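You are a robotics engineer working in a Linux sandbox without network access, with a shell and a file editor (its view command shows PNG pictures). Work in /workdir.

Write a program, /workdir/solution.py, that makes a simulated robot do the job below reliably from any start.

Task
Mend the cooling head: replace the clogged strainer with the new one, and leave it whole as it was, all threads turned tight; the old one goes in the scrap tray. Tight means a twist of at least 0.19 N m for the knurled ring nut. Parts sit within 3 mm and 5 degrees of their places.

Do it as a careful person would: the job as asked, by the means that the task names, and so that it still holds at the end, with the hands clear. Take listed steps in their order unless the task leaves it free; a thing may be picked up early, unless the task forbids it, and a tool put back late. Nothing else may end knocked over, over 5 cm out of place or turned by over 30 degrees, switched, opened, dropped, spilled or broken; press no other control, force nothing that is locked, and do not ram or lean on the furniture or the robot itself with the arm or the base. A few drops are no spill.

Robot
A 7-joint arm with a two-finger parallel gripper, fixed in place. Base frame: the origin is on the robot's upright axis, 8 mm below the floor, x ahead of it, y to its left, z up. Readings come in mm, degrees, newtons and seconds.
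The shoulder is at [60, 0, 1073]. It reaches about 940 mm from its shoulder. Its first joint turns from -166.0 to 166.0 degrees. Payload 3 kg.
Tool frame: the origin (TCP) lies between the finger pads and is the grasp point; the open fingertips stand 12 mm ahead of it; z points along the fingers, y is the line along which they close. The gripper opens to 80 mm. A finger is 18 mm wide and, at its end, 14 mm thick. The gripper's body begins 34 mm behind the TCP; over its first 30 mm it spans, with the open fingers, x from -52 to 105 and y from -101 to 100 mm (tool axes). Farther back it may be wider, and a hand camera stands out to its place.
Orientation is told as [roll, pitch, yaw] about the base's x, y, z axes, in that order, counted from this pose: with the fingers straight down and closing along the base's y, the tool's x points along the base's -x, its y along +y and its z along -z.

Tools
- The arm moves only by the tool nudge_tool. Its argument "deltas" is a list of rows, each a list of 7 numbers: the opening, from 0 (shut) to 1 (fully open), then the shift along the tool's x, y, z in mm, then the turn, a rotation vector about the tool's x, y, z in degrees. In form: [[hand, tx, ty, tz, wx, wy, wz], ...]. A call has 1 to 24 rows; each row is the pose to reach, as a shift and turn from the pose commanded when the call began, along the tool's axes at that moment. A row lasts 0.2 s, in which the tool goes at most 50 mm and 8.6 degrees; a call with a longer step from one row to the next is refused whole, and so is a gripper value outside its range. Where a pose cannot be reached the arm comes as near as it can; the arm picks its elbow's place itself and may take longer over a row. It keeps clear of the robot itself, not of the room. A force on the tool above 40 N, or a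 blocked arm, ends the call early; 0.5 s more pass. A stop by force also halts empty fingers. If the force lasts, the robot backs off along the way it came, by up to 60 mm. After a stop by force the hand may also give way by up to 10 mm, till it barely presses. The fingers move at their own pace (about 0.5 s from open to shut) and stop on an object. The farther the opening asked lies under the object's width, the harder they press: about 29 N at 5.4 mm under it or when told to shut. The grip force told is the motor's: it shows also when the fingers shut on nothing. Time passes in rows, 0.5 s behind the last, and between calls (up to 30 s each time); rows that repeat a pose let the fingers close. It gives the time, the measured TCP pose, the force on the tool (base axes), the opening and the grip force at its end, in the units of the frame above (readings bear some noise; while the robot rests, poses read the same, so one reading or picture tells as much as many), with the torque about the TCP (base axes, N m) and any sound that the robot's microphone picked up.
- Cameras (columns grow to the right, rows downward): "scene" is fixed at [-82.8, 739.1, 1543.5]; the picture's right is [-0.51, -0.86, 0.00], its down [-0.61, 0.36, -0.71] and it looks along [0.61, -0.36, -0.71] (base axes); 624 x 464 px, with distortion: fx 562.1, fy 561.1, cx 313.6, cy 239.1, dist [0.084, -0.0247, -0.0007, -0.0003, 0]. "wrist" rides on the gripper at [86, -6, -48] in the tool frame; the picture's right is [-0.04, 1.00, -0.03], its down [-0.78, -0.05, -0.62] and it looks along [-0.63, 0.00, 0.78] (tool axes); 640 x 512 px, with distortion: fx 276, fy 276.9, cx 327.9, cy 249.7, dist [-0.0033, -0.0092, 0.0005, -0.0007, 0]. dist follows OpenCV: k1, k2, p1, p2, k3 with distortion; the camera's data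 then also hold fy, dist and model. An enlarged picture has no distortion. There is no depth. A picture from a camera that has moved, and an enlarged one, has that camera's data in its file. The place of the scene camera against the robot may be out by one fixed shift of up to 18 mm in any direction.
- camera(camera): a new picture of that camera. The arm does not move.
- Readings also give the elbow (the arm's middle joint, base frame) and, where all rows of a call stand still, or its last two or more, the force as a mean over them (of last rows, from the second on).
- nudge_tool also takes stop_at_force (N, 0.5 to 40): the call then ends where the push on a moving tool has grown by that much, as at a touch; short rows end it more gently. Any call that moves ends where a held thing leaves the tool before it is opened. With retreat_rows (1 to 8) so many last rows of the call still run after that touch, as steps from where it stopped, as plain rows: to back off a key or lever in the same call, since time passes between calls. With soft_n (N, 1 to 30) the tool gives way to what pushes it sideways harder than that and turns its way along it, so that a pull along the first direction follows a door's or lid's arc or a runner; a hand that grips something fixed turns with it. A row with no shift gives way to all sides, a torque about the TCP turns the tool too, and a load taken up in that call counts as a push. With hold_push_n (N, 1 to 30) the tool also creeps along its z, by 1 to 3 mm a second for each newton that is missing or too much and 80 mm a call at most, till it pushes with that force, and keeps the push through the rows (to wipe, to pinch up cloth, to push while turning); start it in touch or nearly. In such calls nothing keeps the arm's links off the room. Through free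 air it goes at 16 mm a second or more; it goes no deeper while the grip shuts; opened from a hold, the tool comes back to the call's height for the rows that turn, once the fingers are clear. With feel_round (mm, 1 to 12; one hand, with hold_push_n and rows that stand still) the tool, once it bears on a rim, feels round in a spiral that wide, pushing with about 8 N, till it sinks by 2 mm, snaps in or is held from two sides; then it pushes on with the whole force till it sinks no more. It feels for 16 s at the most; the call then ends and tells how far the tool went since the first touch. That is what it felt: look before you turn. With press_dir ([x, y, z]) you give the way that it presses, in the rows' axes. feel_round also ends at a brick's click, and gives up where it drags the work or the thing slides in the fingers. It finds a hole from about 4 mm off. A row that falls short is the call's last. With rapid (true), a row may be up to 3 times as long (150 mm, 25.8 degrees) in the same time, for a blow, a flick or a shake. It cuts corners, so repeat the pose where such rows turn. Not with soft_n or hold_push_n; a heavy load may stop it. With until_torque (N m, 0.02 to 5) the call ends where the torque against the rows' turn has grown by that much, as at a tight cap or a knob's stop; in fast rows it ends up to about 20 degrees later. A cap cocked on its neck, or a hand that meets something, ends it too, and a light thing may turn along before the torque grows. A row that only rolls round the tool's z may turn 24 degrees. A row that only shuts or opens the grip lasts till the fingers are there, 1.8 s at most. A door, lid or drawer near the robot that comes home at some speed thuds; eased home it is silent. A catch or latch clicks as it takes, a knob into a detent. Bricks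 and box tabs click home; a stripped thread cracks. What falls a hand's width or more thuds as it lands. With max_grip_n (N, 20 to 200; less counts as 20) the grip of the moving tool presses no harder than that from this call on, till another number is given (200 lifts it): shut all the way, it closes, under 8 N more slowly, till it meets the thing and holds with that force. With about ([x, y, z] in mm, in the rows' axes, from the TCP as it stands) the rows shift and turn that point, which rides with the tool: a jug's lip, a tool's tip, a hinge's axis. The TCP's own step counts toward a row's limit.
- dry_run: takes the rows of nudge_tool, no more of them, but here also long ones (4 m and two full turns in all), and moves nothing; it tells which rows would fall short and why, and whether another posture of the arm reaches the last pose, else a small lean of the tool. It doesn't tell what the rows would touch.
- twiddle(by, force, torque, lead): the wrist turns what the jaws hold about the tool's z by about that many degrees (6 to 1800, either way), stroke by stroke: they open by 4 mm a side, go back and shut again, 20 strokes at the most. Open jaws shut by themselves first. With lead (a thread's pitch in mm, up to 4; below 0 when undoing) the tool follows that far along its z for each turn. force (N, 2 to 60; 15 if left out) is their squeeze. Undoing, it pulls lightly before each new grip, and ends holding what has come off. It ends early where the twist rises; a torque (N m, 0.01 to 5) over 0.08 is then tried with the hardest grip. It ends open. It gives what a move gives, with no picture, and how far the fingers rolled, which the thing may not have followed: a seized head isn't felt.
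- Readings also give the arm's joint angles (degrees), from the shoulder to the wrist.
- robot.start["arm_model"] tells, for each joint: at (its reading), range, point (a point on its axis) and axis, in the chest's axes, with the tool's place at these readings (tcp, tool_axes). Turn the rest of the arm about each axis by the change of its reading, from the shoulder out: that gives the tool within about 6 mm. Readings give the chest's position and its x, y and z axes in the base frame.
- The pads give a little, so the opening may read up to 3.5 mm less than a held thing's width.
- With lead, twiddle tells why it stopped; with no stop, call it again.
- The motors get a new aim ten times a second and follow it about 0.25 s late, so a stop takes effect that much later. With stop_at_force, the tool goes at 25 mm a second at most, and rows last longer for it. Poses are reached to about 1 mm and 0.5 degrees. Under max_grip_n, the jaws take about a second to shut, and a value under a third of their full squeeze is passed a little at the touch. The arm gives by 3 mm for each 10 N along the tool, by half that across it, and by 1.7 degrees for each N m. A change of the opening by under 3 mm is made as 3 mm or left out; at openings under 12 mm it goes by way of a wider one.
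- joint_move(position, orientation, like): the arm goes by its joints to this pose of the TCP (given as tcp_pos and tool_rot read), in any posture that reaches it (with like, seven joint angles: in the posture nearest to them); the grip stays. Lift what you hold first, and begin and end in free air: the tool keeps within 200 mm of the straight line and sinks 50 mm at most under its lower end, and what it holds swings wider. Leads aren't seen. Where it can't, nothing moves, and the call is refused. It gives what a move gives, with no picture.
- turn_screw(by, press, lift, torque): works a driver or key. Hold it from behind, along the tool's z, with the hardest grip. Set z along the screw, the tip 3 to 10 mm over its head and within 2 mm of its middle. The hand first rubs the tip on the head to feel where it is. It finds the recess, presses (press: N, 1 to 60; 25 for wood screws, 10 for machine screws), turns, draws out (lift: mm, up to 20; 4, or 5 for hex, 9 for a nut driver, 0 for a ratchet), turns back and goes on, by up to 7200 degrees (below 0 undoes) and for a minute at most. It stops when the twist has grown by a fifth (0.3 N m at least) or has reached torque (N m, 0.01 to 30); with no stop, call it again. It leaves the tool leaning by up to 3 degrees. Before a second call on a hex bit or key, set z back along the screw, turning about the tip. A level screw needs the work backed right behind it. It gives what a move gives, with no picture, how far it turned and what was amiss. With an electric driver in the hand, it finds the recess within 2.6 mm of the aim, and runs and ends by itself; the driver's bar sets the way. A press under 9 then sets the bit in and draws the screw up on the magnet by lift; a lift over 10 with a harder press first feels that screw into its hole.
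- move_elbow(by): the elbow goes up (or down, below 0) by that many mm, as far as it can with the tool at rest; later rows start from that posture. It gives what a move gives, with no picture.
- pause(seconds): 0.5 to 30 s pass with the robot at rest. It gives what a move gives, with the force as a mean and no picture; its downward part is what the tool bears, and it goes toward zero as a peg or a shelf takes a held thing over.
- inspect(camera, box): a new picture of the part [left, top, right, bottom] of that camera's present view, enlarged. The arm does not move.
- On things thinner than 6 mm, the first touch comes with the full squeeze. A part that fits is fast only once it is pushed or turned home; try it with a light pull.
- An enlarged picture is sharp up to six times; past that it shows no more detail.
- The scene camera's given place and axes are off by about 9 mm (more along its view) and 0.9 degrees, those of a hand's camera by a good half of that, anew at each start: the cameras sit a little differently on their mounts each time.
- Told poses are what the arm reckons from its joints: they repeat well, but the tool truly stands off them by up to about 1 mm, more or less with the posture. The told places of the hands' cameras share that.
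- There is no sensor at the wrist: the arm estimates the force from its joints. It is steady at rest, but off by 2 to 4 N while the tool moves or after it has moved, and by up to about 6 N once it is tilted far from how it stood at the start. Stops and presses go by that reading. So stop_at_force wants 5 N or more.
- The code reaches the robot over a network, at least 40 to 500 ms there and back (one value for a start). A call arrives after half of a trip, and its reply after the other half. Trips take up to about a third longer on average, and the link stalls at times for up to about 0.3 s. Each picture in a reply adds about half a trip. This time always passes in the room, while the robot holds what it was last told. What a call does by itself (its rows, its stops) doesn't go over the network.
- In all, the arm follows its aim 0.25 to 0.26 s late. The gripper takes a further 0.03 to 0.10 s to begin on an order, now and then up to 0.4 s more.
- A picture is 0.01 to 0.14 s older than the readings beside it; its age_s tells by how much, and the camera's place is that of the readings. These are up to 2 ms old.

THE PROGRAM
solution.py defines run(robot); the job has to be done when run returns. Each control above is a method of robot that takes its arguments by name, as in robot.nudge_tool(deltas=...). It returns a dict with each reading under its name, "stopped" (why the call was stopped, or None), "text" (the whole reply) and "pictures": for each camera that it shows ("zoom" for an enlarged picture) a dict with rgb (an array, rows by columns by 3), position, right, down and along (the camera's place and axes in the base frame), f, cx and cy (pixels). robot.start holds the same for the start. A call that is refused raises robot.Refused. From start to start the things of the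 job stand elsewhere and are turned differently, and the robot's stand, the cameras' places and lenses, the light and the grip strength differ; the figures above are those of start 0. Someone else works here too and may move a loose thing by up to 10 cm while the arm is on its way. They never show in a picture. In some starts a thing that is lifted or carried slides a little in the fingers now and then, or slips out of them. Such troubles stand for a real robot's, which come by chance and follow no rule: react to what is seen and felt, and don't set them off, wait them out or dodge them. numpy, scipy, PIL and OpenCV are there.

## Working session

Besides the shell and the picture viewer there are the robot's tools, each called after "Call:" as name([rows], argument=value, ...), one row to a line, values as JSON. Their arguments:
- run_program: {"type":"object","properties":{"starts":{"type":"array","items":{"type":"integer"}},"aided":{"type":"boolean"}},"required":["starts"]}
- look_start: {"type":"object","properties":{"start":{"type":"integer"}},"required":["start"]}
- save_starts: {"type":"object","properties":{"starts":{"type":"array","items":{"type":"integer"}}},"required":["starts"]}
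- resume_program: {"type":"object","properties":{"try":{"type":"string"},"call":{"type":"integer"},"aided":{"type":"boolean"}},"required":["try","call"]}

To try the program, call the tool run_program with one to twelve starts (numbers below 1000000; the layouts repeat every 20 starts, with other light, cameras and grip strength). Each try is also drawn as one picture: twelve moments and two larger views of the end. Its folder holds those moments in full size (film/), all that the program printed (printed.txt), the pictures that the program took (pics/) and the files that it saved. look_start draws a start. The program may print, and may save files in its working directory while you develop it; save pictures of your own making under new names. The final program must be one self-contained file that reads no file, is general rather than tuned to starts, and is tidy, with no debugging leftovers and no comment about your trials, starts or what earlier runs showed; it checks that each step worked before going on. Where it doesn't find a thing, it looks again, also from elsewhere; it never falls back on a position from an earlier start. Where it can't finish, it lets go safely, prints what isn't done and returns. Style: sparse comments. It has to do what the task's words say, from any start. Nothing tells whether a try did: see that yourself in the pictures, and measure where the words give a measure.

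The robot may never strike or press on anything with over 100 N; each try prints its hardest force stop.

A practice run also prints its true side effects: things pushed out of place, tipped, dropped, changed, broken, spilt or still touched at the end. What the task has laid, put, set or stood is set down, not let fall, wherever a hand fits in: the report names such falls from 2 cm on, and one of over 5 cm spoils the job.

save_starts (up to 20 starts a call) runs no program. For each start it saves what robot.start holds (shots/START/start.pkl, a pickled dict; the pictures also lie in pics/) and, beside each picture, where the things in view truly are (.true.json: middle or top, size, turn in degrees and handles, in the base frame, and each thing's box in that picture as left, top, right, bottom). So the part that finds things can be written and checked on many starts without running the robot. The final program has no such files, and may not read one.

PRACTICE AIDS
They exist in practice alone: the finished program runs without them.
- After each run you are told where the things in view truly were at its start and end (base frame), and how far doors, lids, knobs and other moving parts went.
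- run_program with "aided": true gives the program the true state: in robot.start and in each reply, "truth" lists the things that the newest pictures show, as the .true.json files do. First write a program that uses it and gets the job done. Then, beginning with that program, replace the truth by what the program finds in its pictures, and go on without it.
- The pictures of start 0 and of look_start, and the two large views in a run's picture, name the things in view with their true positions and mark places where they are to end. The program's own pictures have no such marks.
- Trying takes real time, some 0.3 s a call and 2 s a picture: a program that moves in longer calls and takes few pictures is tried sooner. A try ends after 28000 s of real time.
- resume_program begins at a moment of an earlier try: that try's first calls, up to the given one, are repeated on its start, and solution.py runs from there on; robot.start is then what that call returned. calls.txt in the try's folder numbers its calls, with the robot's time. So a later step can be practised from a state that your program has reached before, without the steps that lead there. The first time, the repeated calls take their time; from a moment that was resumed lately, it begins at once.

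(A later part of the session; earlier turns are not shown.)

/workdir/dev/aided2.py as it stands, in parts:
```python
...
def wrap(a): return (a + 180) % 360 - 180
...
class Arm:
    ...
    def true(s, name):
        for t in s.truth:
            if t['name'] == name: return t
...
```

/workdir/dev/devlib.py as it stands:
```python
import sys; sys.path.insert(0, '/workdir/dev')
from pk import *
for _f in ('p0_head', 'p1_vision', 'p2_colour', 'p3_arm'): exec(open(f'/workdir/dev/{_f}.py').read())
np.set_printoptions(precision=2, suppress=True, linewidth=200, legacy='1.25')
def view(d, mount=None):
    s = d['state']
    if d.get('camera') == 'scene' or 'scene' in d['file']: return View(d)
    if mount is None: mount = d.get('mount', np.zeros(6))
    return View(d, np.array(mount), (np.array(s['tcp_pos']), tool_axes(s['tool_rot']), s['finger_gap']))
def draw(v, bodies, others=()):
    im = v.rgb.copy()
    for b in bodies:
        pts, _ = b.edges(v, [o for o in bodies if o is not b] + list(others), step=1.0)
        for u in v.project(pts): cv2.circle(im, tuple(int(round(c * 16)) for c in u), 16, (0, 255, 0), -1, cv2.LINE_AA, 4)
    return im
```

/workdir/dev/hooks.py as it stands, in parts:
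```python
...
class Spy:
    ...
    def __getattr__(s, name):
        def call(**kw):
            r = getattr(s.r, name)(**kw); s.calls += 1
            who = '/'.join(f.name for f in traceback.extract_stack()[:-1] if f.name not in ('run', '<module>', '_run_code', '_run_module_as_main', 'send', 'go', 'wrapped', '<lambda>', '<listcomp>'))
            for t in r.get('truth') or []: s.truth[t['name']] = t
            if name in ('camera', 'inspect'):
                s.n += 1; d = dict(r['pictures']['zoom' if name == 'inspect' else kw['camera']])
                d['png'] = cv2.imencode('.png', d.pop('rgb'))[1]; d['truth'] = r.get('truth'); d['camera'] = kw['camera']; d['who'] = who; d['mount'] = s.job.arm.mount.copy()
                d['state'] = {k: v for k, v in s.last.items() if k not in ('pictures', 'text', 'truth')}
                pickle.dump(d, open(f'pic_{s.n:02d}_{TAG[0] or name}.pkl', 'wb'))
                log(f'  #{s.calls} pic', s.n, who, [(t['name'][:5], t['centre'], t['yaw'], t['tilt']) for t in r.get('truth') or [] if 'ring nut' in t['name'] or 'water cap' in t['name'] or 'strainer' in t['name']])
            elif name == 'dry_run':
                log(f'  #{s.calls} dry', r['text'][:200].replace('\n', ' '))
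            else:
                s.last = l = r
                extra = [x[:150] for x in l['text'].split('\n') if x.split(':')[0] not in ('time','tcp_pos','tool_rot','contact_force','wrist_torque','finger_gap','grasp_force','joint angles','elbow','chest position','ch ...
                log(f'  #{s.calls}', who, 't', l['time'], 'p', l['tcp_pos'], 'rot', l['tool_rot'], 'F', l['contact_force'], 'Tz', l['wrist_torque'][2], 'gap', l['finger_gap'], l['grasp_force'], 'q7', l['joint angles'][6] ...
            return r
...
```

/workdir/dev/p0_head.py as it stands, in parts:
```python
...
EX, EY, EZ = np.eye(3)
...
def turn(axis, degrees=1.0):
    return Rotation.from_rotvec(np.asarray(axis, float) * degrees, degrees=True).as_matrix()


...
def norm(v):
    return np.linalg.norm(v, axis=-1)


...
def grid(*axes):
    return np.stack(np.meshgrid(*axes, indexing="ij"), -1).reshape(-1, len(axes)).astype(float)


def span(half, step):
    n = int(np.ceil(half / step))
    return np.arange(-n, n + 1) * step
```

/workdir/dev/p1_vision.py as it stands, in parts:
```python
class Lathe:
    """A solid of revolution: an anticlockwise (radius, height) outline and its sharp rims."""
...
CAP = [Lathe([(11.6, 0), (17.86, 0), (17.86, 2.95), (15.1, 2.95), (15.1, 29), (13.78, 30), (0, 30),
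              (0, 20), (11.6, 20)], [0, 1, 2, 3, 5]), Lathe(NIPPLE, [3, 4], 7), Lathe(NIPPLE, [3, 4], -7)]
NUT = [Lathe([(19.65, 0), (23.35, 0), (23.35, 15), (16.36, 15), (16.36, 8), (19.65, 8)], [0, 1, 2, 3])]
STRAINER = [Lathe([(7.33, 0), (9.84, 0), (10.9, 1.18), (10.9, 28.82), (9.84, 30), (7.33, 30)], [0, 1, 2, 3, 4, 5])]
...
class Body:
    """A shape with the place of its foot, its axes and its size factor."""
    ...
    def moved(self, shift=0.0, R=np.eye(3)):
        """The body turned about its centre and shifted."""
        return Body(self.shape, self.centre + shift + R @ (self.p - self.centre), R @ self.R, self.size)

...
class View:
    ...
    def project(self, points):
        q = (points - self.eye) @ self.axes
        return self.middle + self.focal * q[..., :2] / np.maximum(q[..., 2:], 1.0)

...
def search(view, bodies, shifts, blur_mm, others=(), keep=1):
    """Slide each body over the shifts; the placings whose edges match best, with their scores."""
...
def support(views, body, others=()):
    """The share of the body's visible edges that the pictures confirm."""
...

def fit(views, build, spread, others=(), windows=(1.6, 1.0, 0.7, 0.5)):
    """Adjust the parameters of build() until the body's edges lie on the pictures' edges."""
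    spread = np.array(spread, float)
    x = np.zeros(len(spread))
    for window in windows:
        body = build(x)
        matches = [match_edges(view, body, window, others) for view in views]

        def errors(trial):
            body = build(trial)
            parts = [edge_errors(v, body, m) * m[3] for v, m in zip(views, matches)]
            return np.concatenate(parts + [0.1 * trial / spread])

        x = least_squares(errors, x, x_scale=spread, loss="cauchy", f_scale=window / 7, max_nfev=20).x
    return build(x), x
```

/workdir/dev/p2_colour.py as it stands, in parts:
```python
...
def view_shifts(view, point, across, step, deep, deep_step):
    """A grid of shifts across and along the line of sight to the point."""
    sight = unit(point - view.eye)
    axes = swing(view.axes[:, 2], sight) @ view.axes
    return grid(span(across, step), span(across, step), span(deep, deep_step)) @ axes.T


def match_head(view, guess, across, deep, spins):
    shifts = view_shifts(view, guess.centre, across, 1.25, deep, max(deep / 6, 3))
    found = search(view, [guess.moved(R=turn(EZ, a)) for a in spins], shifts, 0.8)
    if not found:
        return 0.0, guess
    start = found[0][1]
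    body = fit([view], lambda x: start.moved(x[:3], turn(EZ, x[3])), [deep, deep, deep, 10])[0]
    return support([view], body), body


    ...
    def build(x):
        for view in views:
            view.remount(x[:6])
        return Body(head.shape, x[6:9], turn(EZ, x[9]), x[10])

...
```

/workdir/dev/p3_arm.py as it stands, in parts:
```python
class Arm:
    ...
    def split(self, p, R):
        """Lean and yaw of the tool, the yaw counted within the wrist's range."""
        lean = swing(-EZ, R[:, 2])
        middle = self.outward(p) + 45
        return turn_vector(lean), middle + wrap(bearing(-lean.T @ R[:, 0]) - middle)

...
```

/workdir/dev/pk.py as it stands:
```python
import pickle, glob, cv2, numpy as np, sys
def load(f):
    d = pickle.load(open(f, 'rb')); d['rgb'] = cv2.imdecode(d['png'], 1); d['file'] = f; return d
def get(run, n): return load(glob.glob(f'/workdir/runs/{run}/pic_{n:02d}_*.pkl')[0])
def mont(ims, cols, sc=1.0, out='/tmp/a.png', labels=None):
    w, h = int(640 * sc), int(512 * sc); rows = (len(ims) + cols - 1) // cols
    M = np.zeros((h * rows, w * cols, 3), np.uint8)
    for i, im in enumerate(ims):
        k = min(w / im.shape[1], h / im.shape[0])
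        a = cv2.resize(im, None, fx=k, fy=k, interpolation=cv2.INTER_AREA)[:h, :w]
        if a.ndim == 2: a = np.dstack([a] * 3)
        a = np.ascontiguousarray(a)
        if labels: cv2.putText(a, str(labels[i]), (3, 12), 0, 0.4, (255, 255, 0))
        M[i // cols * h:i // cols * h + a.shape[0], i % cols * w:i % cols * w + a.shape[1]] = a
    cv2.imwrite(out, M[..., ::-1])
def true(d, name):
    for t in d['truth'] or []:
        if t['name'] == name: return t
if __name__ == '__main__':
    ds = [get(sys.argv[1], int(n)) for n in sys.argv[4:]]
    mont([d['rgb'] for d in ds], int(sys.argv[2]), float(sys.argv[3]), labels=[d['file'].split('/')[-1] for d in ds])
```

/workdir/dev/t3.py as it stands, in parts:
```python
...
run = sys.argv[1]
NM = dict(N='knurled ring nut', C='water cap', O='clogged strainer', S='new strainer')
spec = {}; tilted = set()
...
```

View /tmp/b.png

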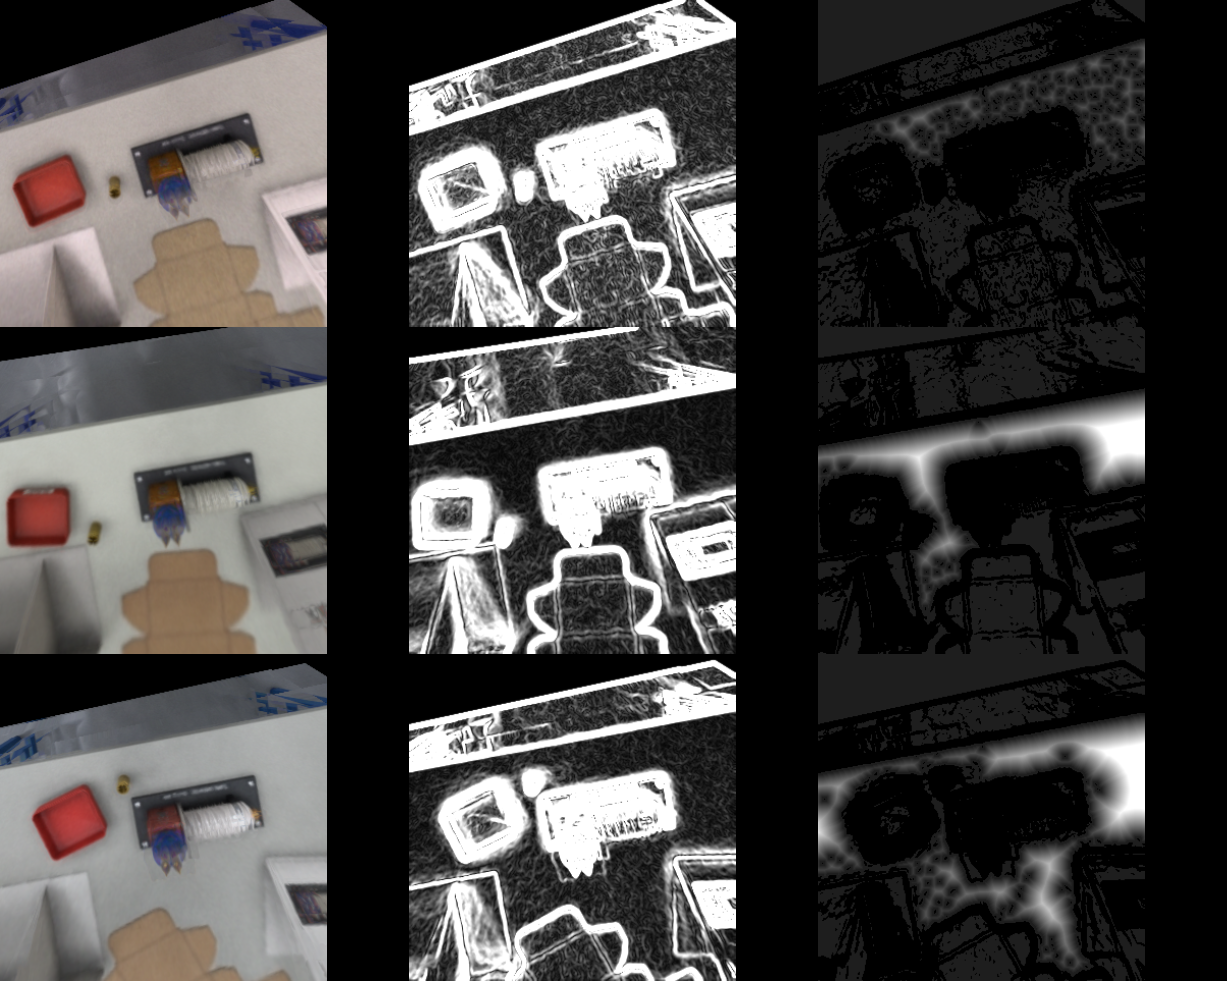

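View /tmp/a.png

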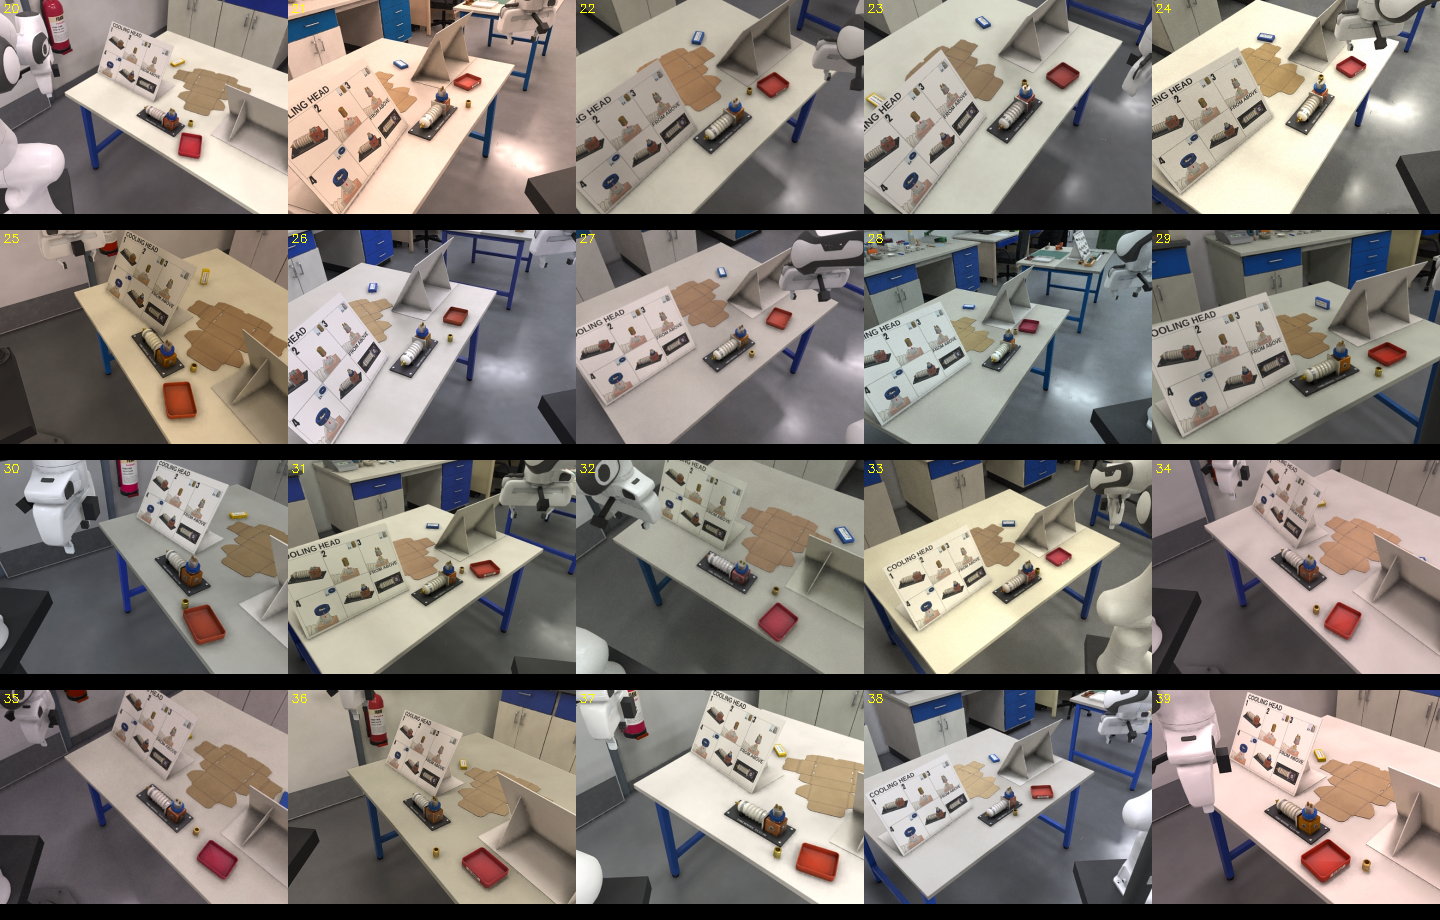

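```bash
cd /workdir; ls runs/010_start3 | grep pkl | sed 's/pic_//;s/.pkl//' | tr '\n' ' '; cat > /tmp/t.py <<'E'
exec(open('/workdir/dev/devlib.py').read())
ims=[];lab=[]
for run in ('009_start0','010_start3','010_start9','010_start12'):
    for tag in ('oldhand','oldtable','newtable','newhand','captable','nuthand'):
        f = sorted(glob.glob(f'/workdir/runs/{run}/pic_*_{tag}.pkl'))
        d = load(f[-1]) if f else None
        ims.append(d['rgb'] if f else np.zeros((512,640,3),np.uint8)); lab.append(run[4:]+tag)
mont(ims,6,0.38,labels=lab)
E
python3 /tmp/t.py
```

```text
01_scenez 02_over 03_overz 04_cal 05_head 06_cal 07_cal 08_cal 09_cal 10_open 11_nutgrip 12_nuthand 13_look 14_nuthand 15_nuttable 16_nutaround 17_nutaround 18_nutaround 19_nutaround 20_capon 21_capgrip 22_caphand 23_caphand 24_captable 25_caparound 26_caparound 27_caparound 28_caparound 29_oldon 30_oldon 31_oldon 32_oldon 33_oldgrip 34_oldhand 35_tray 36_oldhand 37_oldtable 38_oldaround 39_oldaround 40_oldaround 41_oldaround 42_neck 43_neck 44_over 45_scene 46_scene 47_newtable 48_newgrip 49_newhand 50_newin 51_newon 52_newon 53_newon 54_newon 55_scene 56_captable 57_capgrip 58_caphand 59_capin 60_capon 61_scene 62_nuttable 63_nutgrip 64_nuthand 65_nutin 66_nutgrip 67_nutgrip 68_nutgrip 69_nutgrip 70_end 
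```

View /tmp/a.png

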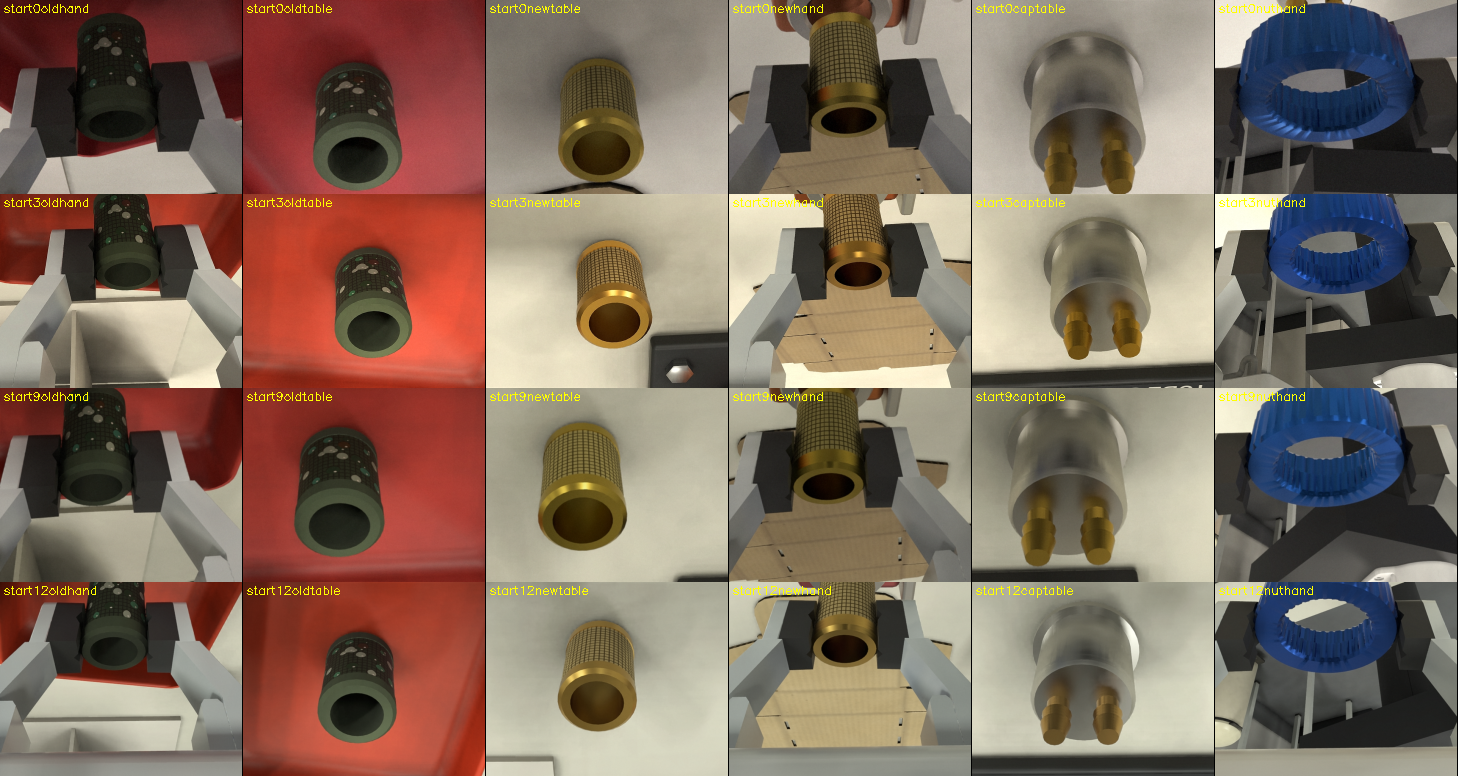

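```bash
cd /workdir; ls shots/20 shots/20/pics; cat > /tmp/t.py <<'E'
exec(open('/workdir/dev/devlib.py').read())
import json
def white_of(rgb):
    few = rgb[::4, ::4].reshape(-1, 3).astype(np.float32) + 1
    greyness = few.min(1) / few.max(1)
    few = few[greyness >= min(0.72, np.quantile(greyness, 0.9))]
    return np.median(few[few.sum(1) >= np.quantile(few.sum(1), 0.6)], axis=0)
def hsv(rgb, w): return cv2.cvtColor((cv2.GaussianBlur(rgb.astype(np.float32), (0,0), 1) + 1) / w, cv2.COLOR_RGB2HSV)
S = {}
for i in range(40):
    p = pickle.load(open(f'/workdir/shots/{i}/start.pkl','rb'))['pictures']['scene']
    T = json.load(open(glob.glob(f'/workdir/shots/{i}/pics/*scene*.true.json')[0]))
    T = T if isinstance(T, list) else T.get('things', T)
    H = hsv(p['rgb'], white_of(p['rgb']))
    for t in T:
        if t['name'] in ('new strainer', 'scrap tray') and 'box' in t:
            l, tp, r, b = t['box']; w, h = r - l, b - tp
            x = H[int(tp + .25 * h):int(b - .25 * h) + 1, int(l + .3 * w):int(r - .3 * w) + 1].reshape(-1, 3).copy()
            x[:, 0] = wrap(x[:, 0]); S.setdefault(t['name'], []).append(np.median(x, 0))
for k, v in S.items():
    v = np.array(v); print(k); print(np.sort(v[:, 0]).round()); print(np.sort(v[:, 1])); print(np.sort(v[:, 2]))
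for run in ('009_start0','010_start3','010_start9','010_start12'):
    for f in sorted(glob.glob(f'/workdir/runs/{run}/pic_*_over.pkl'))[-1:]:
        d = load(f); w = white_of(d['rgb']); H = hsv(d['rgb'], w); print(run, w, white_of(load(glob.glob(f'/workdir/runs/{run}/pic_*_newtable.pkl')[0])['rgb']))
        for t in d['truth']:
            if t['name'] in ('new strainer', 'clogged strainer'):
                u = view(d).project(np.array(t['centre'])).astype(int)
        for tag in ('oldtable', 'newtable'):
            d = load(sorted(glob.glob(f'/workdir/runs/{run}/pic_*_{tag}.pkl'))[-1]); t = true(d, 'new strainer' if tag[0]=='n' else 'clogged strainer')
            M = {'0': [4.16,-3.92,5.32,-.24,.51,-.16], '9': [5.59,.84,1.13,.04,.09,.11], '12': [2.88,5.42,-8.86,.26,-.38,-.03], '3': [.21,3.01,-4.44,-.04,-.47,.75]}[run.split('start')[1]]
            u = view(d, M).project(np.array(t['centre'])).astype(int); x = hsv(d['rgb'], w)[u[1]-90:u[1]+130, u[0]-60:u[0]+60].reshape(-1, 3)
            print('  ', tag, np.quantile(x, [.1, .5, .9], axis=0).T.ravel())
E
python3 /tmp/t.py
```

```text
shots/20:
pics
start.pkl

shots/20/pics:
000_scene.json
000_scene.png
000_scene.true.json
000_wrist.json
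000_wrist.png
000_wrist.true.json
new strainer
[32. 36. 37. 38. 38. 38. 39. 39. 39. 39. 40. 40. 41. 41. 42. 42. 42. 42. 43. 43. 44. 44. 45. 45. 45. 46. 46. 46. 46. 46. 46. 47. 47. 47. 47. 48. 49. 49. 50. 50.]
[0.42 0.43 0.44 0.44 0.45 0.46 0.47 0.47 0.48 0.49 0.49 0.49 0.49 0.49 0.52 0.53 0.53 0.54 0.54 0.55 0.55 0.55 0.57 0.57 0.57 0.58 0.58 0.58 0.6  0.6  0.61 0.61 0.61 0.62 0.62 0.62 0.63 0.64 0.68
 0.7 ]
[0.38 0.41 0.44 0.48 0.49 0.51 0.53 0.53 0.54 0.54 0.54 0.55 0.56 0.56 0.56 0.56 0.57 0.57 0.58 0.58 0.59 0.59 0.59 0.59 0.6  0.61 0.62 0.62 0.62 0.62 0.63 0.64 0.64 0.66 0.66 0.67 0.7  0.72 0.73
 0.79]
scrap tray
[-14. -12.  -5.  -2.  -2.  -0.   1.   3.   4.   5.   5.   5.]
[0.52 0.52 0.52 0.53 0.56 0.58 0.59 0.6  0.6  0.62 0.62 0.75]
[0.72 0.73 0.77 0.78 0.8  0.8  0.81 0.83 0.87 0.88 0.91 0.92]
009_start0 [195. 191. 164.] [163. 157. 146.]
   oldtable [ 26.61  86.19 114.23   0.09   0.13   0.26   0.08   0.2    0.48]
   newtable [37.69 42.39 44.95  0.37  0.61  0.89  0.25  0.35  0.49]
010_start3 [245. 245. 214.] [227. 218. 190.]
   oldtable [30.18 72.02 78.13  0.18  0.22  0.31  0.15  0.21  0.45]
   newtable [28.7  33.96 36.38  0.46  0.69  0.93  0.25  0.44  0.72]
010_start9 [207. 194. 178.] [202. 198. 175.]
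   oldtable [ 60.12  97.87 108.4    0.16   0.21   0.28   0.14   0.19   0.42]
   newtable [41.65 50.01 52.98  0.43  0.68  0.96  0.24  0.44  0.63]
010_start12 [208. 211. 187.] [213. 211. 190.]
   oldtable [31.86 85.88 97.99  0.12  0.17  0.25  0.08  0.19  0.43]
   newtable [33.9  38.32 39.35  0.38  0.59  0.82  0.29  0.44  0.63]
```

```bash
cd /workdir; cat > dev/t_fit.py <<'E'
exec(open('/workdir/dev/devlib.py').read())
MM = {'009_start0': ([4.16,-3.92,5.32,-.24,.51,-.16], .99), '010_start9': ([5.59,.84,1.13,.04,.09,.11], 1.046), '010_start12': ([2.88,5.42,-8.86,.26,-.38,-.03], 1.074), '010_start3': ([.21,3.01,-4.44,-.04,-.47,.75], 1.021)}
N = {'nut': ('knurled ring nut', NUT), 'cap': ('water cap', CAP), 'old': ('clogged strainer', STRAINER), 'new': ('new strainer', STRAINER)}
ims = []
for k, (name, shape) in N.items():
  for kind in ('table', 'hand'):
    for run, (M, s) in MM.items():
        f = sorted(glob.glob(f'/workdir/runs/{run}/pic_*_{k}{kind}.pkl'))[-1]
        d = load(f); v = view(d, M); t = true(d, name); p, R, gap = v.hand
        b = Body(shape, [0, 0, 0], turn(EZ, t['yaw']), s); b = b.moved(t['centre'] - b.centre)
        if kind == 'table':
            st = search(v, [b], view_shifts(v, b.centre, 14, 1.25, 6, 6), 0.8)[0][1]
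            o = fit([v], lambda x: st.moved(x[:3], turn(x[3:])), [8, 8, 8, 10, 10, 10])[0]
        else:
            st = search(v, [b.moved(R=turn(R[:, 1], a)) for a in span(18, 6)], grid(span(6, 1), [0], span(10, 1)) @ R.T, 0.6)[0][1]
            o = fit([v], lambda x: st.moved(R @ x[:3], turn(R @ x[3:])), [2, .3, 2, .5, 4, 5])[0]
        print(k, kind, run[9:], 'd(tool)', (o.centre - b.centre) @ R, 'foot in tool', (o.p - p) @ R, 'axis', np.degrees(o.axis @ R)[:2], 'yaw %.1f' % wrap(o.yaw - t['yaw']), 'sup %.2f' % support([v], o))
        ims.append(draw(v, [o]))
mont(ims, 8, 0.3)
E
python3 dev/t_fit.py
```

```text
nut table 0 d(tool) [ 5.76  0.32 -7.41] foot in tool [ 6.53  0.79 71.01] axis [ 0.4  -0.92] yaw -12.1 sup 0.24
nut table 9 d(tool) [ 3.07  0.05 -2.44] foot in tool [ 2.62 -0.27 76.  ] axis [ 0.78 -0.75] yaw -6.7 sup 0.56
nut table 12 d(tool) [ 3.05 -0.24 -2.08] foot in tool [ 3.06  0.66 76.97] axis [-0.01 -0.47] yaw 4.2 sup 0.50
nut table 3 d(tool) [ 2.45 -0.04 -3.33] foot in tool [ 2.54  0.98 76.12] axis [-1.37  0.09] yaw -8.8 sup 0.47
nut hand 0 d(tool) [-0.22 -0.99 -0.17] foot in tool [ 0.68 -0.15 17.57] axis [ 0.   -0.43] yaw -0.3 sup 0.83
nut hand 9 d(tool) [-0.02 -0.33 -0.56] foot in tool [-0.97  0.13 17.78] axis [-0.2   0.15] yaw 0.1 sup 0.81
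nut hand 12 d(tool) [0.08 0.51 0.79] foot in tool [ 0.2   0.04 18.64] axis [-0.18  0.01] yaw -0.1 sup 0.82
nut hand 3 d(tool) [-0.33 -0.18 -0.24] foot in tool [-0.85 -0.02 18.02] axis [-0.41  0.26] yaw 0.1 sup 0.82
cap table 0 d(tool) [ 0.45 -0.21 -0.59] foot in tool [ 1.55  0.39 78.43] axis [-0.04  0.03] yaw 0.0 sup 0.87
cap table 9 d(tool) [ 0.11 -0.03  0.17] foot in tool [-0.59  0.22 79.38] axis [-0.   -0.43] yaw 0.4 sup 0.85
cap table 12 d(tool) [-1.27 -0.57  0.76] foot in tool [-1.5  -0.68 80.38] axis [-0.25 -0.02] yaw 0.1 sup 0.82
cap table 3 d(tool) [-0.55 -0.1   0.3 ] foot in tool [-1.25  0.16 79.28] axis [0.07 0.19] yaw -0.3 sup 0.86
cap hand 0 d(tool) [ 0.18  0.33 -0.26] foot in tool [ 1.34  0.14 17.85] axis [0.07 0.04] yaw -0.0 sup 0.88
cap hand 9 d(tool) [-0.56  0.37  0.  ] foot in tool [-1.04  0.02 19.22] axis [-0.13 -0.41] yaw 0.6 sup 0.83
cap hand 12 d(tool) [-0.44 -0.26 -0.23] foot in tool [-0.81 -0.   19.58] axis [-0.25  0.03] yaw 0.0 sup 0.83
cap hand 3 d(tool) [-0.7  -0.09 -0.02] foot in tool [-0.78  0.08 20.26] axis [0.1  0.34] yaw -0.2 sup 0.86
old table 0 d(tool) [ 0.74  0.8  -0.58] foot in tool [ 1.74 -0.6  87.57] axis [ 0.07 -0.13] yaw 0.4 sup 0.88
old table 9 d(tool) [-0.36  0.64  0.3 ] foot in tool [ 0.12 -0.22 87.69] axis [ 0.09 -0.14] yaw 0.1 sup 0.91
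old table 12 d(tool) [ 0.59 -0.12 -1.24] foot in tool [-0.66 -0.45 87.67] axis [ 0.31 -0.  ] yaw 0.4 sup 0.80
old table 3 d(tool) [ 3.61 -0.21 -3.88] foot in tool [ 4.65 -0.57 82.83] axis [-0.22 -0.1 ] yaw -28.5 sup 0.40
old hand 0 d(tool) [ 0.67  0.1  -0.72] foot in tool [ 1.04 -0.   27.73] axis [ 0.29 -0.19] yaw 0.1 sup 0.93
old hand 9 d(tool) [-0.35  0.35 -0.07] foot in tool [ 0.26 -0.08 29.31] axis [-0.16 -0.1 ] yaw -3.4 sup 0.89
old hand 12 d(tool) [ 0.54 -0.71 -0.21] foot in tool [ 0.31  0.3  29.2 ] axis [0.06 0.14] yaw 0.0 sup 0.89
old hand 3 d(tool) [ 0.43 -0.04 -0.64] foot in tool [ 0.37  0.23 28.48] axis [-0.12  0.03] yaw 0.0 sup 0.92
new table 0 d(tool) [  9.49  -0.03 -12.26] foot in tool [ 8.54 -1.34 76.37] axis [2.42 0.16] yaw -2.5 sup 0.29
new table 9 d(tool) [ 0.29  0.44 -0.31] foot in tool [ 0.47  0.95 88.58] axis [ 0.11 -0.17] yaw -0.3 sup 0.92
new table 12 d(tool) [ 1.06 -0.35  0.48] foot in tool [ 1.25 -0.24 89.09] axis [-0.08 -0.16] yaw 4.6 sup 0.87
new table 3 d(tool) [ 1.67 -0.46 -2.34] foot in tool [ 2.41 -0.86 85.57] axis [-0.14  0.28] yaw -26.3 sup 0.77
new hand 0 d(tool) [ 0.58 -0.13 -0.96] foot in tool [ 0.95 -0.39 27.74] axis [-4.77  0.5 ] yaw 0.9 sup 0.70
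new hand 9 d(tool) [ 0.25  0.48 -0.32] foot in tool [ 1.1   0.25 28.11] axis [-4.63 -0.75] yaw -4.0 sup 0.53
new hand 12 d(tool) [-0.67 -0.27  0.11] foot in tool [ 0.32 -0.06 28.91] axis [-0.34  0.19] yaw 0.1 sup 0.86
new hand 3 d(tool) [ 0.02  0.06 -0.67] foot in tool [ 0.27 -0.2  27.75] axis [-0.08  0.33] yaw -0.0 sup 0.86
```

View /tmp/a.png

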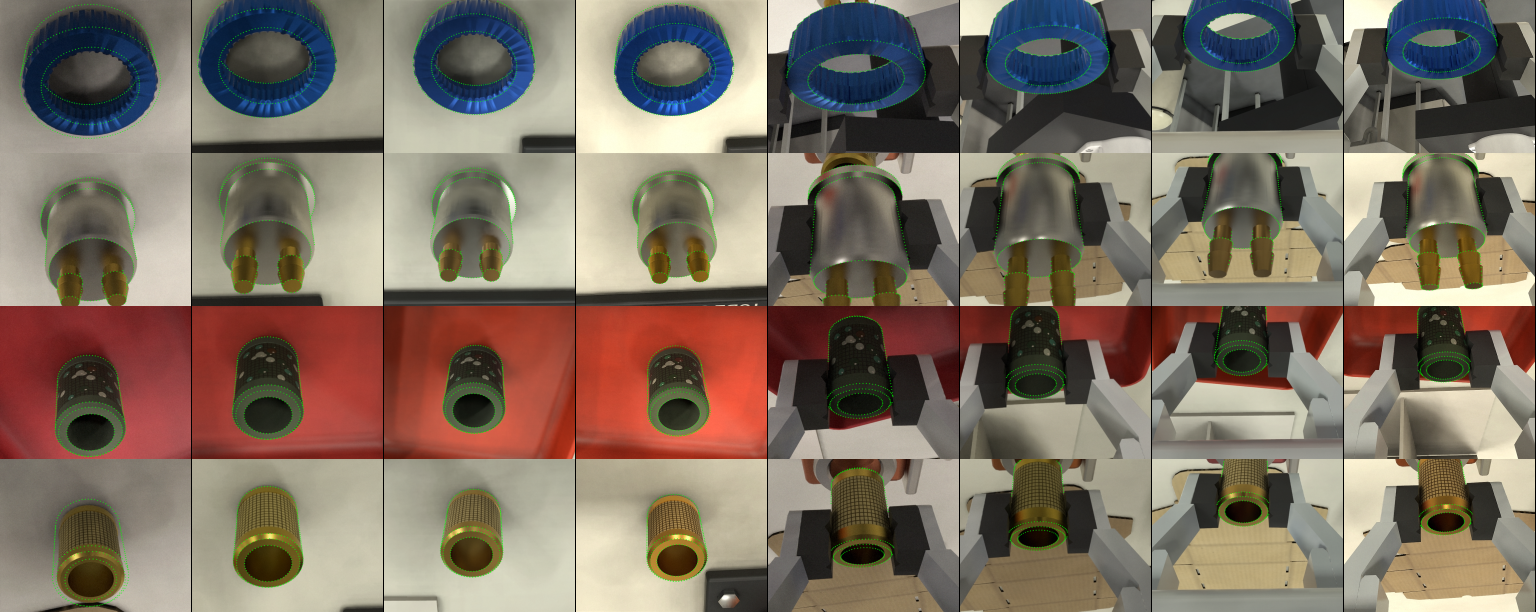

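```bash
cd /workdir; python3 - <<'E'
import re
p='dev/p1_vision.py'; s=open(p).read()
s=s.replace("(16.36, 8), (19.65, 8)], [0, 1, 2, 3])]","(16.36, 8.35), (19.65, 8.35)], [0, 1, 2, 3, 4])]")
open(p,'w').write(s)
p='dev/p2_colour.py'; s=open(p).read()
s=s.replace('''def match_head(''','''def match_part(view, guesses, across, deep, others=()):
    """The best supported pose near any of the guesses, with its support."""
    centre = guesses[0].centre
    distance = norm(centre - view.eye)
    coarse = view_shifts(view, centre, across, 1.25, deep, 0.04 * distance)
    fine = view_shifts(view, centre, 2, 0.4, 0.06 * distance, 0.015 * distance)
    best = 0.0, guesses[0]
    for _, rough in search(view, guesses, coarse, 0.8, others, keep=6):
        leans = [rough.moved(R=turn(rough.R @ w)) for w in grid(span(5, 5), span(5, 5), [0])]
        for _, start in search(view, leans, fine, 0.25, others, keep=2):
            body = fit([view], lambda x: start.moved(x[:3], turn(x[3:])), [10] * 6, others)
            best = max(best, (support([view], body, others), body), key=lambda f: f[0])
        if best[0] > 0.8:
            break
    return best


def match_held(view, guess):
    """The pose of a part in the fingers, where it can slide along the pads and swing between them."""
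    R = view.hand[1]
    coarse, fine = (grid(span(reach, step), [0], span(reach, step)) @ R.T for reach, step in ((12, 1), (2.4, 0.3)))
    swings = [guess.moved(R=turn(R[:, 1], a)) for a in span(30, 6)]
    best = 0.0, guess
    for rough in [guess] + [body for _, body in search(view, swings, coarse, 0.6, keep=4)]:
        for _, start in search(view, [rough.moved(R=turn(R[:, 1], a)) for a in span(4, 2)], fine, 0.2, keep=3):
            body = fit([view], lambda x: start.moved(R @ x[:3], turn(R @ x[3:])), [2, 0.5, 2, 1, 4, 5])
            best = max(best, (support([view], body), body), key=lambda f: f[0])
        if best[0] > 0.78:
            break
    return best


def match_head(''')
s=s.replace("[deep, deep, deep, 10])[0]","[deep, deep, deep, 10], windows=(1.6, 1, 0.7, 0.5))")
open(p,'w').write(s)
p='dev/p1_vision.py'; s=open(p).read()
s=s.replace("    return build(x), x\n","    return build(x)\n").replace("windows=(1.6, 1.0, 0.7, 0.5)):","windows=(0.9, 0.6, 0.45)):")
open(p,'w').write(s)
p='dev/t_fit.py'; s=open(p).read()
a=s.index("        if kind == 'table':"); b=s.index("        print(k")
s=s[:a]+"""        t0 = time.time()
        o = match_part(v, [b.moved(rng.normal(0, 3, 3))], 14, 8)[1] if kind == 'table' else match_held(v, b.moved(R @ (rng.normal(0, 3, 3) * [1, 0, 1]) - R[:, 1] * ((b.centre - p) @ R[:, 1]), turn(R[:, 1], rng.normal(0, 8))))[1]
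        print('%.1fs' % (time.time() - t0), end=' ')
"""+s[b:]
s=s.replace("ims = []","ims = []; import time; rng = np.random.default_rng(0)")
open(p,'w').write(s)
E
python3 dev/t_fit.py
```

```text
1.7s nut table 0 d(tool) [ 1.84  0.28 -2.66] foot in tool [ 2.84  0.82 75.76] axis [-1.47 -1.5 ] yaw 10.3 sup 0.72
1.6s nut table 9 d(tool) [ 1.76  0.1  -1.58] foot in tool [ 1.62 -0.28 76.87] axis [-1.44 -0.35] yaw 11.8 sup 0.65
1.6s nut table 12 d(tool) [ 3.07 -0.25 -1.72] foot in tool [ 3.05  0.62 77.34] axis [ 0.18 -0.29] yaw 9.3 sup 0.52
1.5s nut table 3 d(tool) [ 0.08  0.17 -0.86] foot in tool [ 0.02  1.21 78.59] axis [-0.22 -0.14] yaw 8.3 sup 0.70
0.4s nut hand 0 d(tool) [-0.19 -1.   -0.18] foot in tool [ 0.71 -0.16 17.55] axis [-0.02 -0.43] yaw -0.4 sup 0.79
0.9s nut hand 9 d(tool) [ 0.31 -0.33 -0.74] foot in tool [-0.64  0.13 17.6 ] axis [-0.19  0.16] yaw -0.8 sup 0.75
0.8s nut hand 12 d(tool) [0.09 0.51 0.79] foot in tool [ 0.22  0.04 18.64] axis [-0.2   0.02] yaw 0.1 sup 0.75
0.8s nut hand 3 d(tool) [-0.32 -0.18 -0.24] foot in tool [-0.84 -0.02 18.01] axis [-0.42  0.25] yaw 0.1 sup 0.75
0.3s cap table 0 d(tool) [ 0.45 -0.21 -0.58] foot in tool [ 1.55  0.39 78.43] axis [-0.04  0.03] yaw 0.0 sup 0.87
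0.3s cap table 9 d(tool) [ 0.11 -0.03  0.17] foot in tool [-0.59  0.22 79.38] axis [ 0.   -0.42] yaw 0.4 sup 0.85
0.3s cap table 12 d(tool) [-1.27 -0.57  0.77] foot in tool [-1.5  -0.68 80.39] axis [-0.25 -0.02] yaw 0.2 sup 0.82
0.3s cap table 3 d(tool) [-0.55 -0.1   0.31] foot in tool [-1.25  0.16 79.28] axis [0.07 0.19] yaw -0.3 sup 0.86
0.3s cap hand 0 d(tool) [ 0.1   0.33 -0.18] foot in tool [ 1.34  0.13 17.93] axis [-0.12  0.05] yaw -0.2 sup 0.89
0.5s cap hand 9 d(tool) [-0.56  0.37  0.  ] foot in tool [-1.04  0.02 19.22] axis [-0.13 -0.4 ] yaw 0.5 sup 0.83
0.4s cap hand 12 d(tool) [-0.45 -0.26 -0.23] foot in tool [-0.82 -0.   19.59] axis [-0.25  0.03] yaw 0.0 sup 0.82
0.3s cap hand 3 d(tool) [-0.7  -0.09 -0.02] foot in tool [-0.78  0.08 20.26] axis [0.1  0.35] yaw -0.3 sup 0.86
0.2s old table 0 d(tool) [ 0.72  0.8  -0.55] foot in tool [ 1.72 -0.6  87.6 ] axis [ 0.07 -0.14] yaw 0.3 sup 0.89
0.2s old table 9 d(tool) [-0.37  0.64  0.32] foot in tool [ 0.1  -0.23 87.71] axis [ 0.08 -0.14] yaw 1.1 sup 0.92
0.2s old table 12 d(tool) [ 0.41 -0.14 -0.97] foot in tool [-0.83 -0.46 87.94] axis [ 0.24 -0.01] yaw -3.0 sup 0.84
0.2s old table 3 d(tool) [ 0.56 -0.04 -0.3 ] foot in tool [ 1.52 -0.4  86.41] axis [ 0.11 -0.09] yaw 1.3 sup 0.90
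0.2s old hand 0 d(tool) [ 0.67  0.1  -0.72] foot in tool [ 1.04 -0.   27.74] axis [ 0.28 -0.19] yaw 0.3 sup 0.93
0.3s old hand 9 d(tool) [-5.76  0.33 -2.41] foot in tool [ 1.11 -0.08 25.65] axis [-23.01  -0.18] yaw -0.3 sup 0.82
0.6s old hand 12 d(tool) [-16.86  -1.59 -11.44] foot in tool [-10.95  -0.53  16.76] axis [-21.78  -0.04] yaw -0.1 sup 0.70
0.3s old hand 3 d(tool) [-11.07  -0.25  -2.27] foot in tool [-5.09  0.05 25.6 ] axis [-22.71  -0.07] yaw -0.1 sup 0.85
1.1s new table 0 d(tool) [-1.06  0.14  4.  ] foot in tool [ 0.13 -1.24 92.57] axis [-5.87  0.44] yaw 0.4 sup 0.65
0.2s new table 9 d(tool) [ 0.28  0.44 -0.3 ] foot in tool [ 0.47  0.94 88.58] axis [ 0.11 -0.15] yaw -0.9 sup 0.92
0.2s new table 12 d(tool) [ 0.73 -0.37  0.97] foot in tool [ 0.95 -0.27 89.58] axis [-0.18 -0.15] yaw -0.6 sup 0.91
0.2s new table 3 d(tool) [ 0.51 -0.44 -1.04] foot in tool [ 1.16 -0.89 86.87] axis [0.19 0.46] yaw 6.8 sup 0.86
0.3s new hand 0 d(tool) [ 0.41 -0.13 -0.73] foot in tool [-0.43 -0.36 28.02] axis [-0.09  0.41] yaw 0.1 sup 0.90
0.3s new hand 9 d(tool) [ 0.26  0.53 -0.17] foot in tool [-0.13  0.13 28.32] axis [-0.1  -0.15] yaw -0.4 sup 0.87
0.2s new hand 12 d(tool) [-0.51 -0.29  0.02] foot in tool [ 0.51 -0.09 28.83] axis [-0.44  0.26] yaw 0.0 sup 0.85
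0.2s new hand 3 d(tool) [-0.02  0.07 -0.65] foot in tool [ 0.22 -0.18 27.76] axis [-0.03  0.3 ] yaw -0.1 sup 0.86
```

```bash
cd /workdir; cat > /tmp/t.py <<'E'
exec(open('/workdir/dev/t_fit.py').read().split('ims = []')[0])
ims = []
for run, (M, s) in MM.items():
    ds = [load(f) for f in sorted(glob.glob(f'/workdir/runs/{run}/pic_*_nutaround.pkl'))]
    vs = [view(d, M) for d in ds]; t = true(ds[0], 'knurled ring nut')
    def build(x):
        sh = [Lathe([(19.65, 0), (23.35 + x[3], 0), (23.35 + x[4], 15 + x[5]), (16.36 + x[6], 15 + x[5]), (16.36 + x[6], z0 + x[7]), (19.65, z0 + x[7])], [0, 1, 2, 3, 4])]
        return Body(sh, np.array(t['centre']) - 7.5 * s * EZ + x[:3], size=s)
    for z0 in (8.35, 0.5, 12):
        o = fit(vs, build, [1] * 8, windows=(1.6, 1, .7, .5))
        print(run, o.p, o.shape[0].outline.ravel(), support(vs, o))
    d = load(sorted(glob.glob(f'/workdir/runs/{run}/pic_*_nuttable.pkl'))[-1]); v = view(d, M)
    v.rgb = np.clip(v.rgb * 1.6, 0, 255).astype(np.uint8)
    ims.append(draw(v, [Body(NUT, o.p, size=s)]))
mont(ims, 2)
E
python3 /tmp/t.py
```

```text
Traceback (most recent call last):
  File "/tmp/t.py", line 5, in <module>
    vs = [view(d, M) for d in ds]; t = true(ds[0], 'knurled ring nut')
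                                            ~~^^^
IndexError: list index out of range
```

View /tmp/a.png

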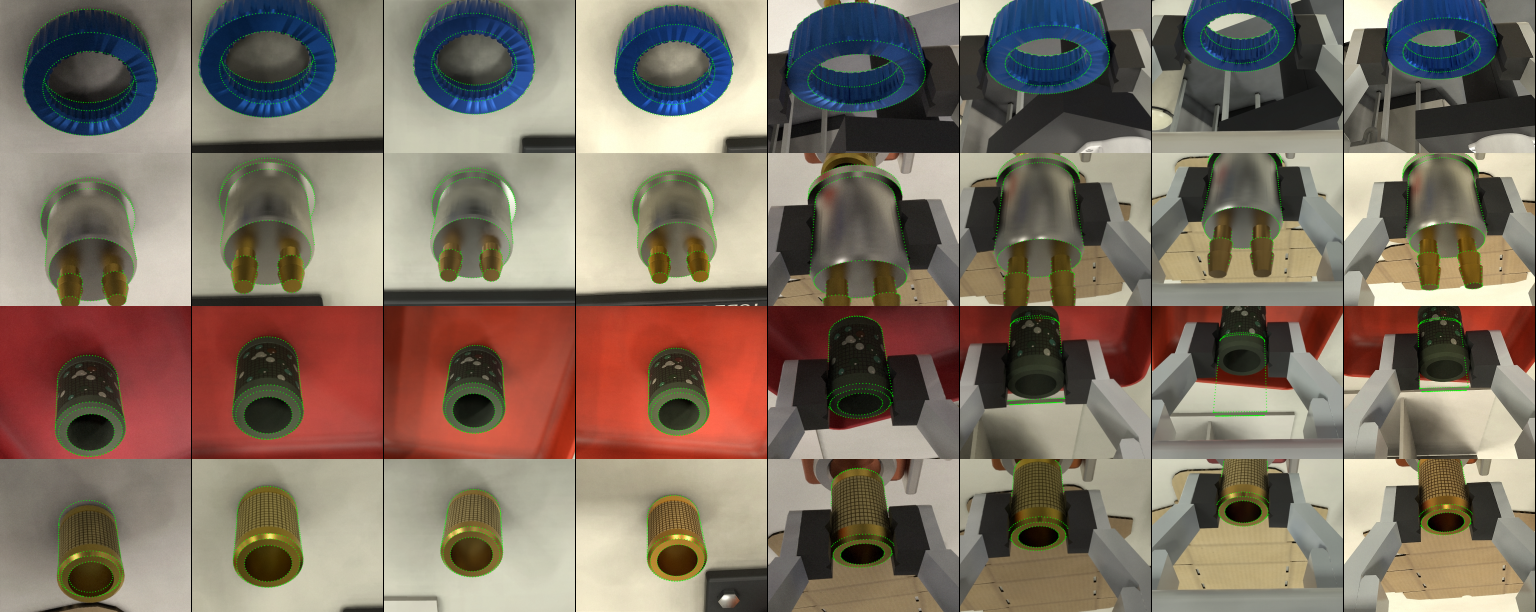

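```bash
cd /workdir; sed -i 's/^for run, (M, s) in MM.items():/for run, (M, s) in list(MM.items())[1:]:/' /tmp/t.py; sed -i 's/mont(ims, 2)/mont(ims, 3, 0.8)/' /tmp/t.py; python3 /tmp/t.py
```

```text
010_start9 [419.17 350.01 785.17] [ 19.65   0.    23.35   0.    23.35 270.24  16.36 270.24  16.36   8.35  19.65   8.35] 0.3724137931034483
010_start9 [418.78 352.68 786.91] [ 19.65   0.    23.35   0.    23.35 269.6   16.36 269.6   16.36   0.5   19.65   0.5 ] 0.45384615384615384
010_start9 [419.32 350.81 786.55] [ 19.65   0.    23.35   0.    23.35 268.03  16.36 268.03  16.36  12.    19.65  12.  ] 0.38686131386861317
010_start12 [ 510.8  -260.69  781.4 ] [ 19.65   0.    23.35   0.    23.35 290.94  16.36 290.94  16.36   8.35  19.65   8.35] 0.7371428571428571
010_start12 [ 501.95 -278.35  797.42] [ 19.65   0.    23.35   0.    23.35 239.99  16.36 239.99  16.36   0.5   19.65   0.5 ] 0.37333333333333335
010_start12 [ 510.23 -261.78  783.72] [ 19.65   0.    23.35   0.    23.35 285.25  16.36 285.25  16.36  12.    19.65  12.  ] 0.6380368098159509
010_start3 [674.03 -84.96 797.44] [ 19.65   0.    23.35   0.    23.35 274.06  16.36 274.06  16.36   8.35  19.65   8.35] 0.41509433962264153
010_start3 [674.01 -84.98 797.87] [ 19.65   0.    23.35   0.    23.35 273.19  16.36 273.19  16.36   0.5   19.65   0.5 ] 0.4
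010_start3 [674.03 -84.96 797.57] [ 19.65   0.    23.35   0.    23.35 273.79  16.36 273.79  16.36  12.    19.65  12.  ] 0.4012738853503185
```

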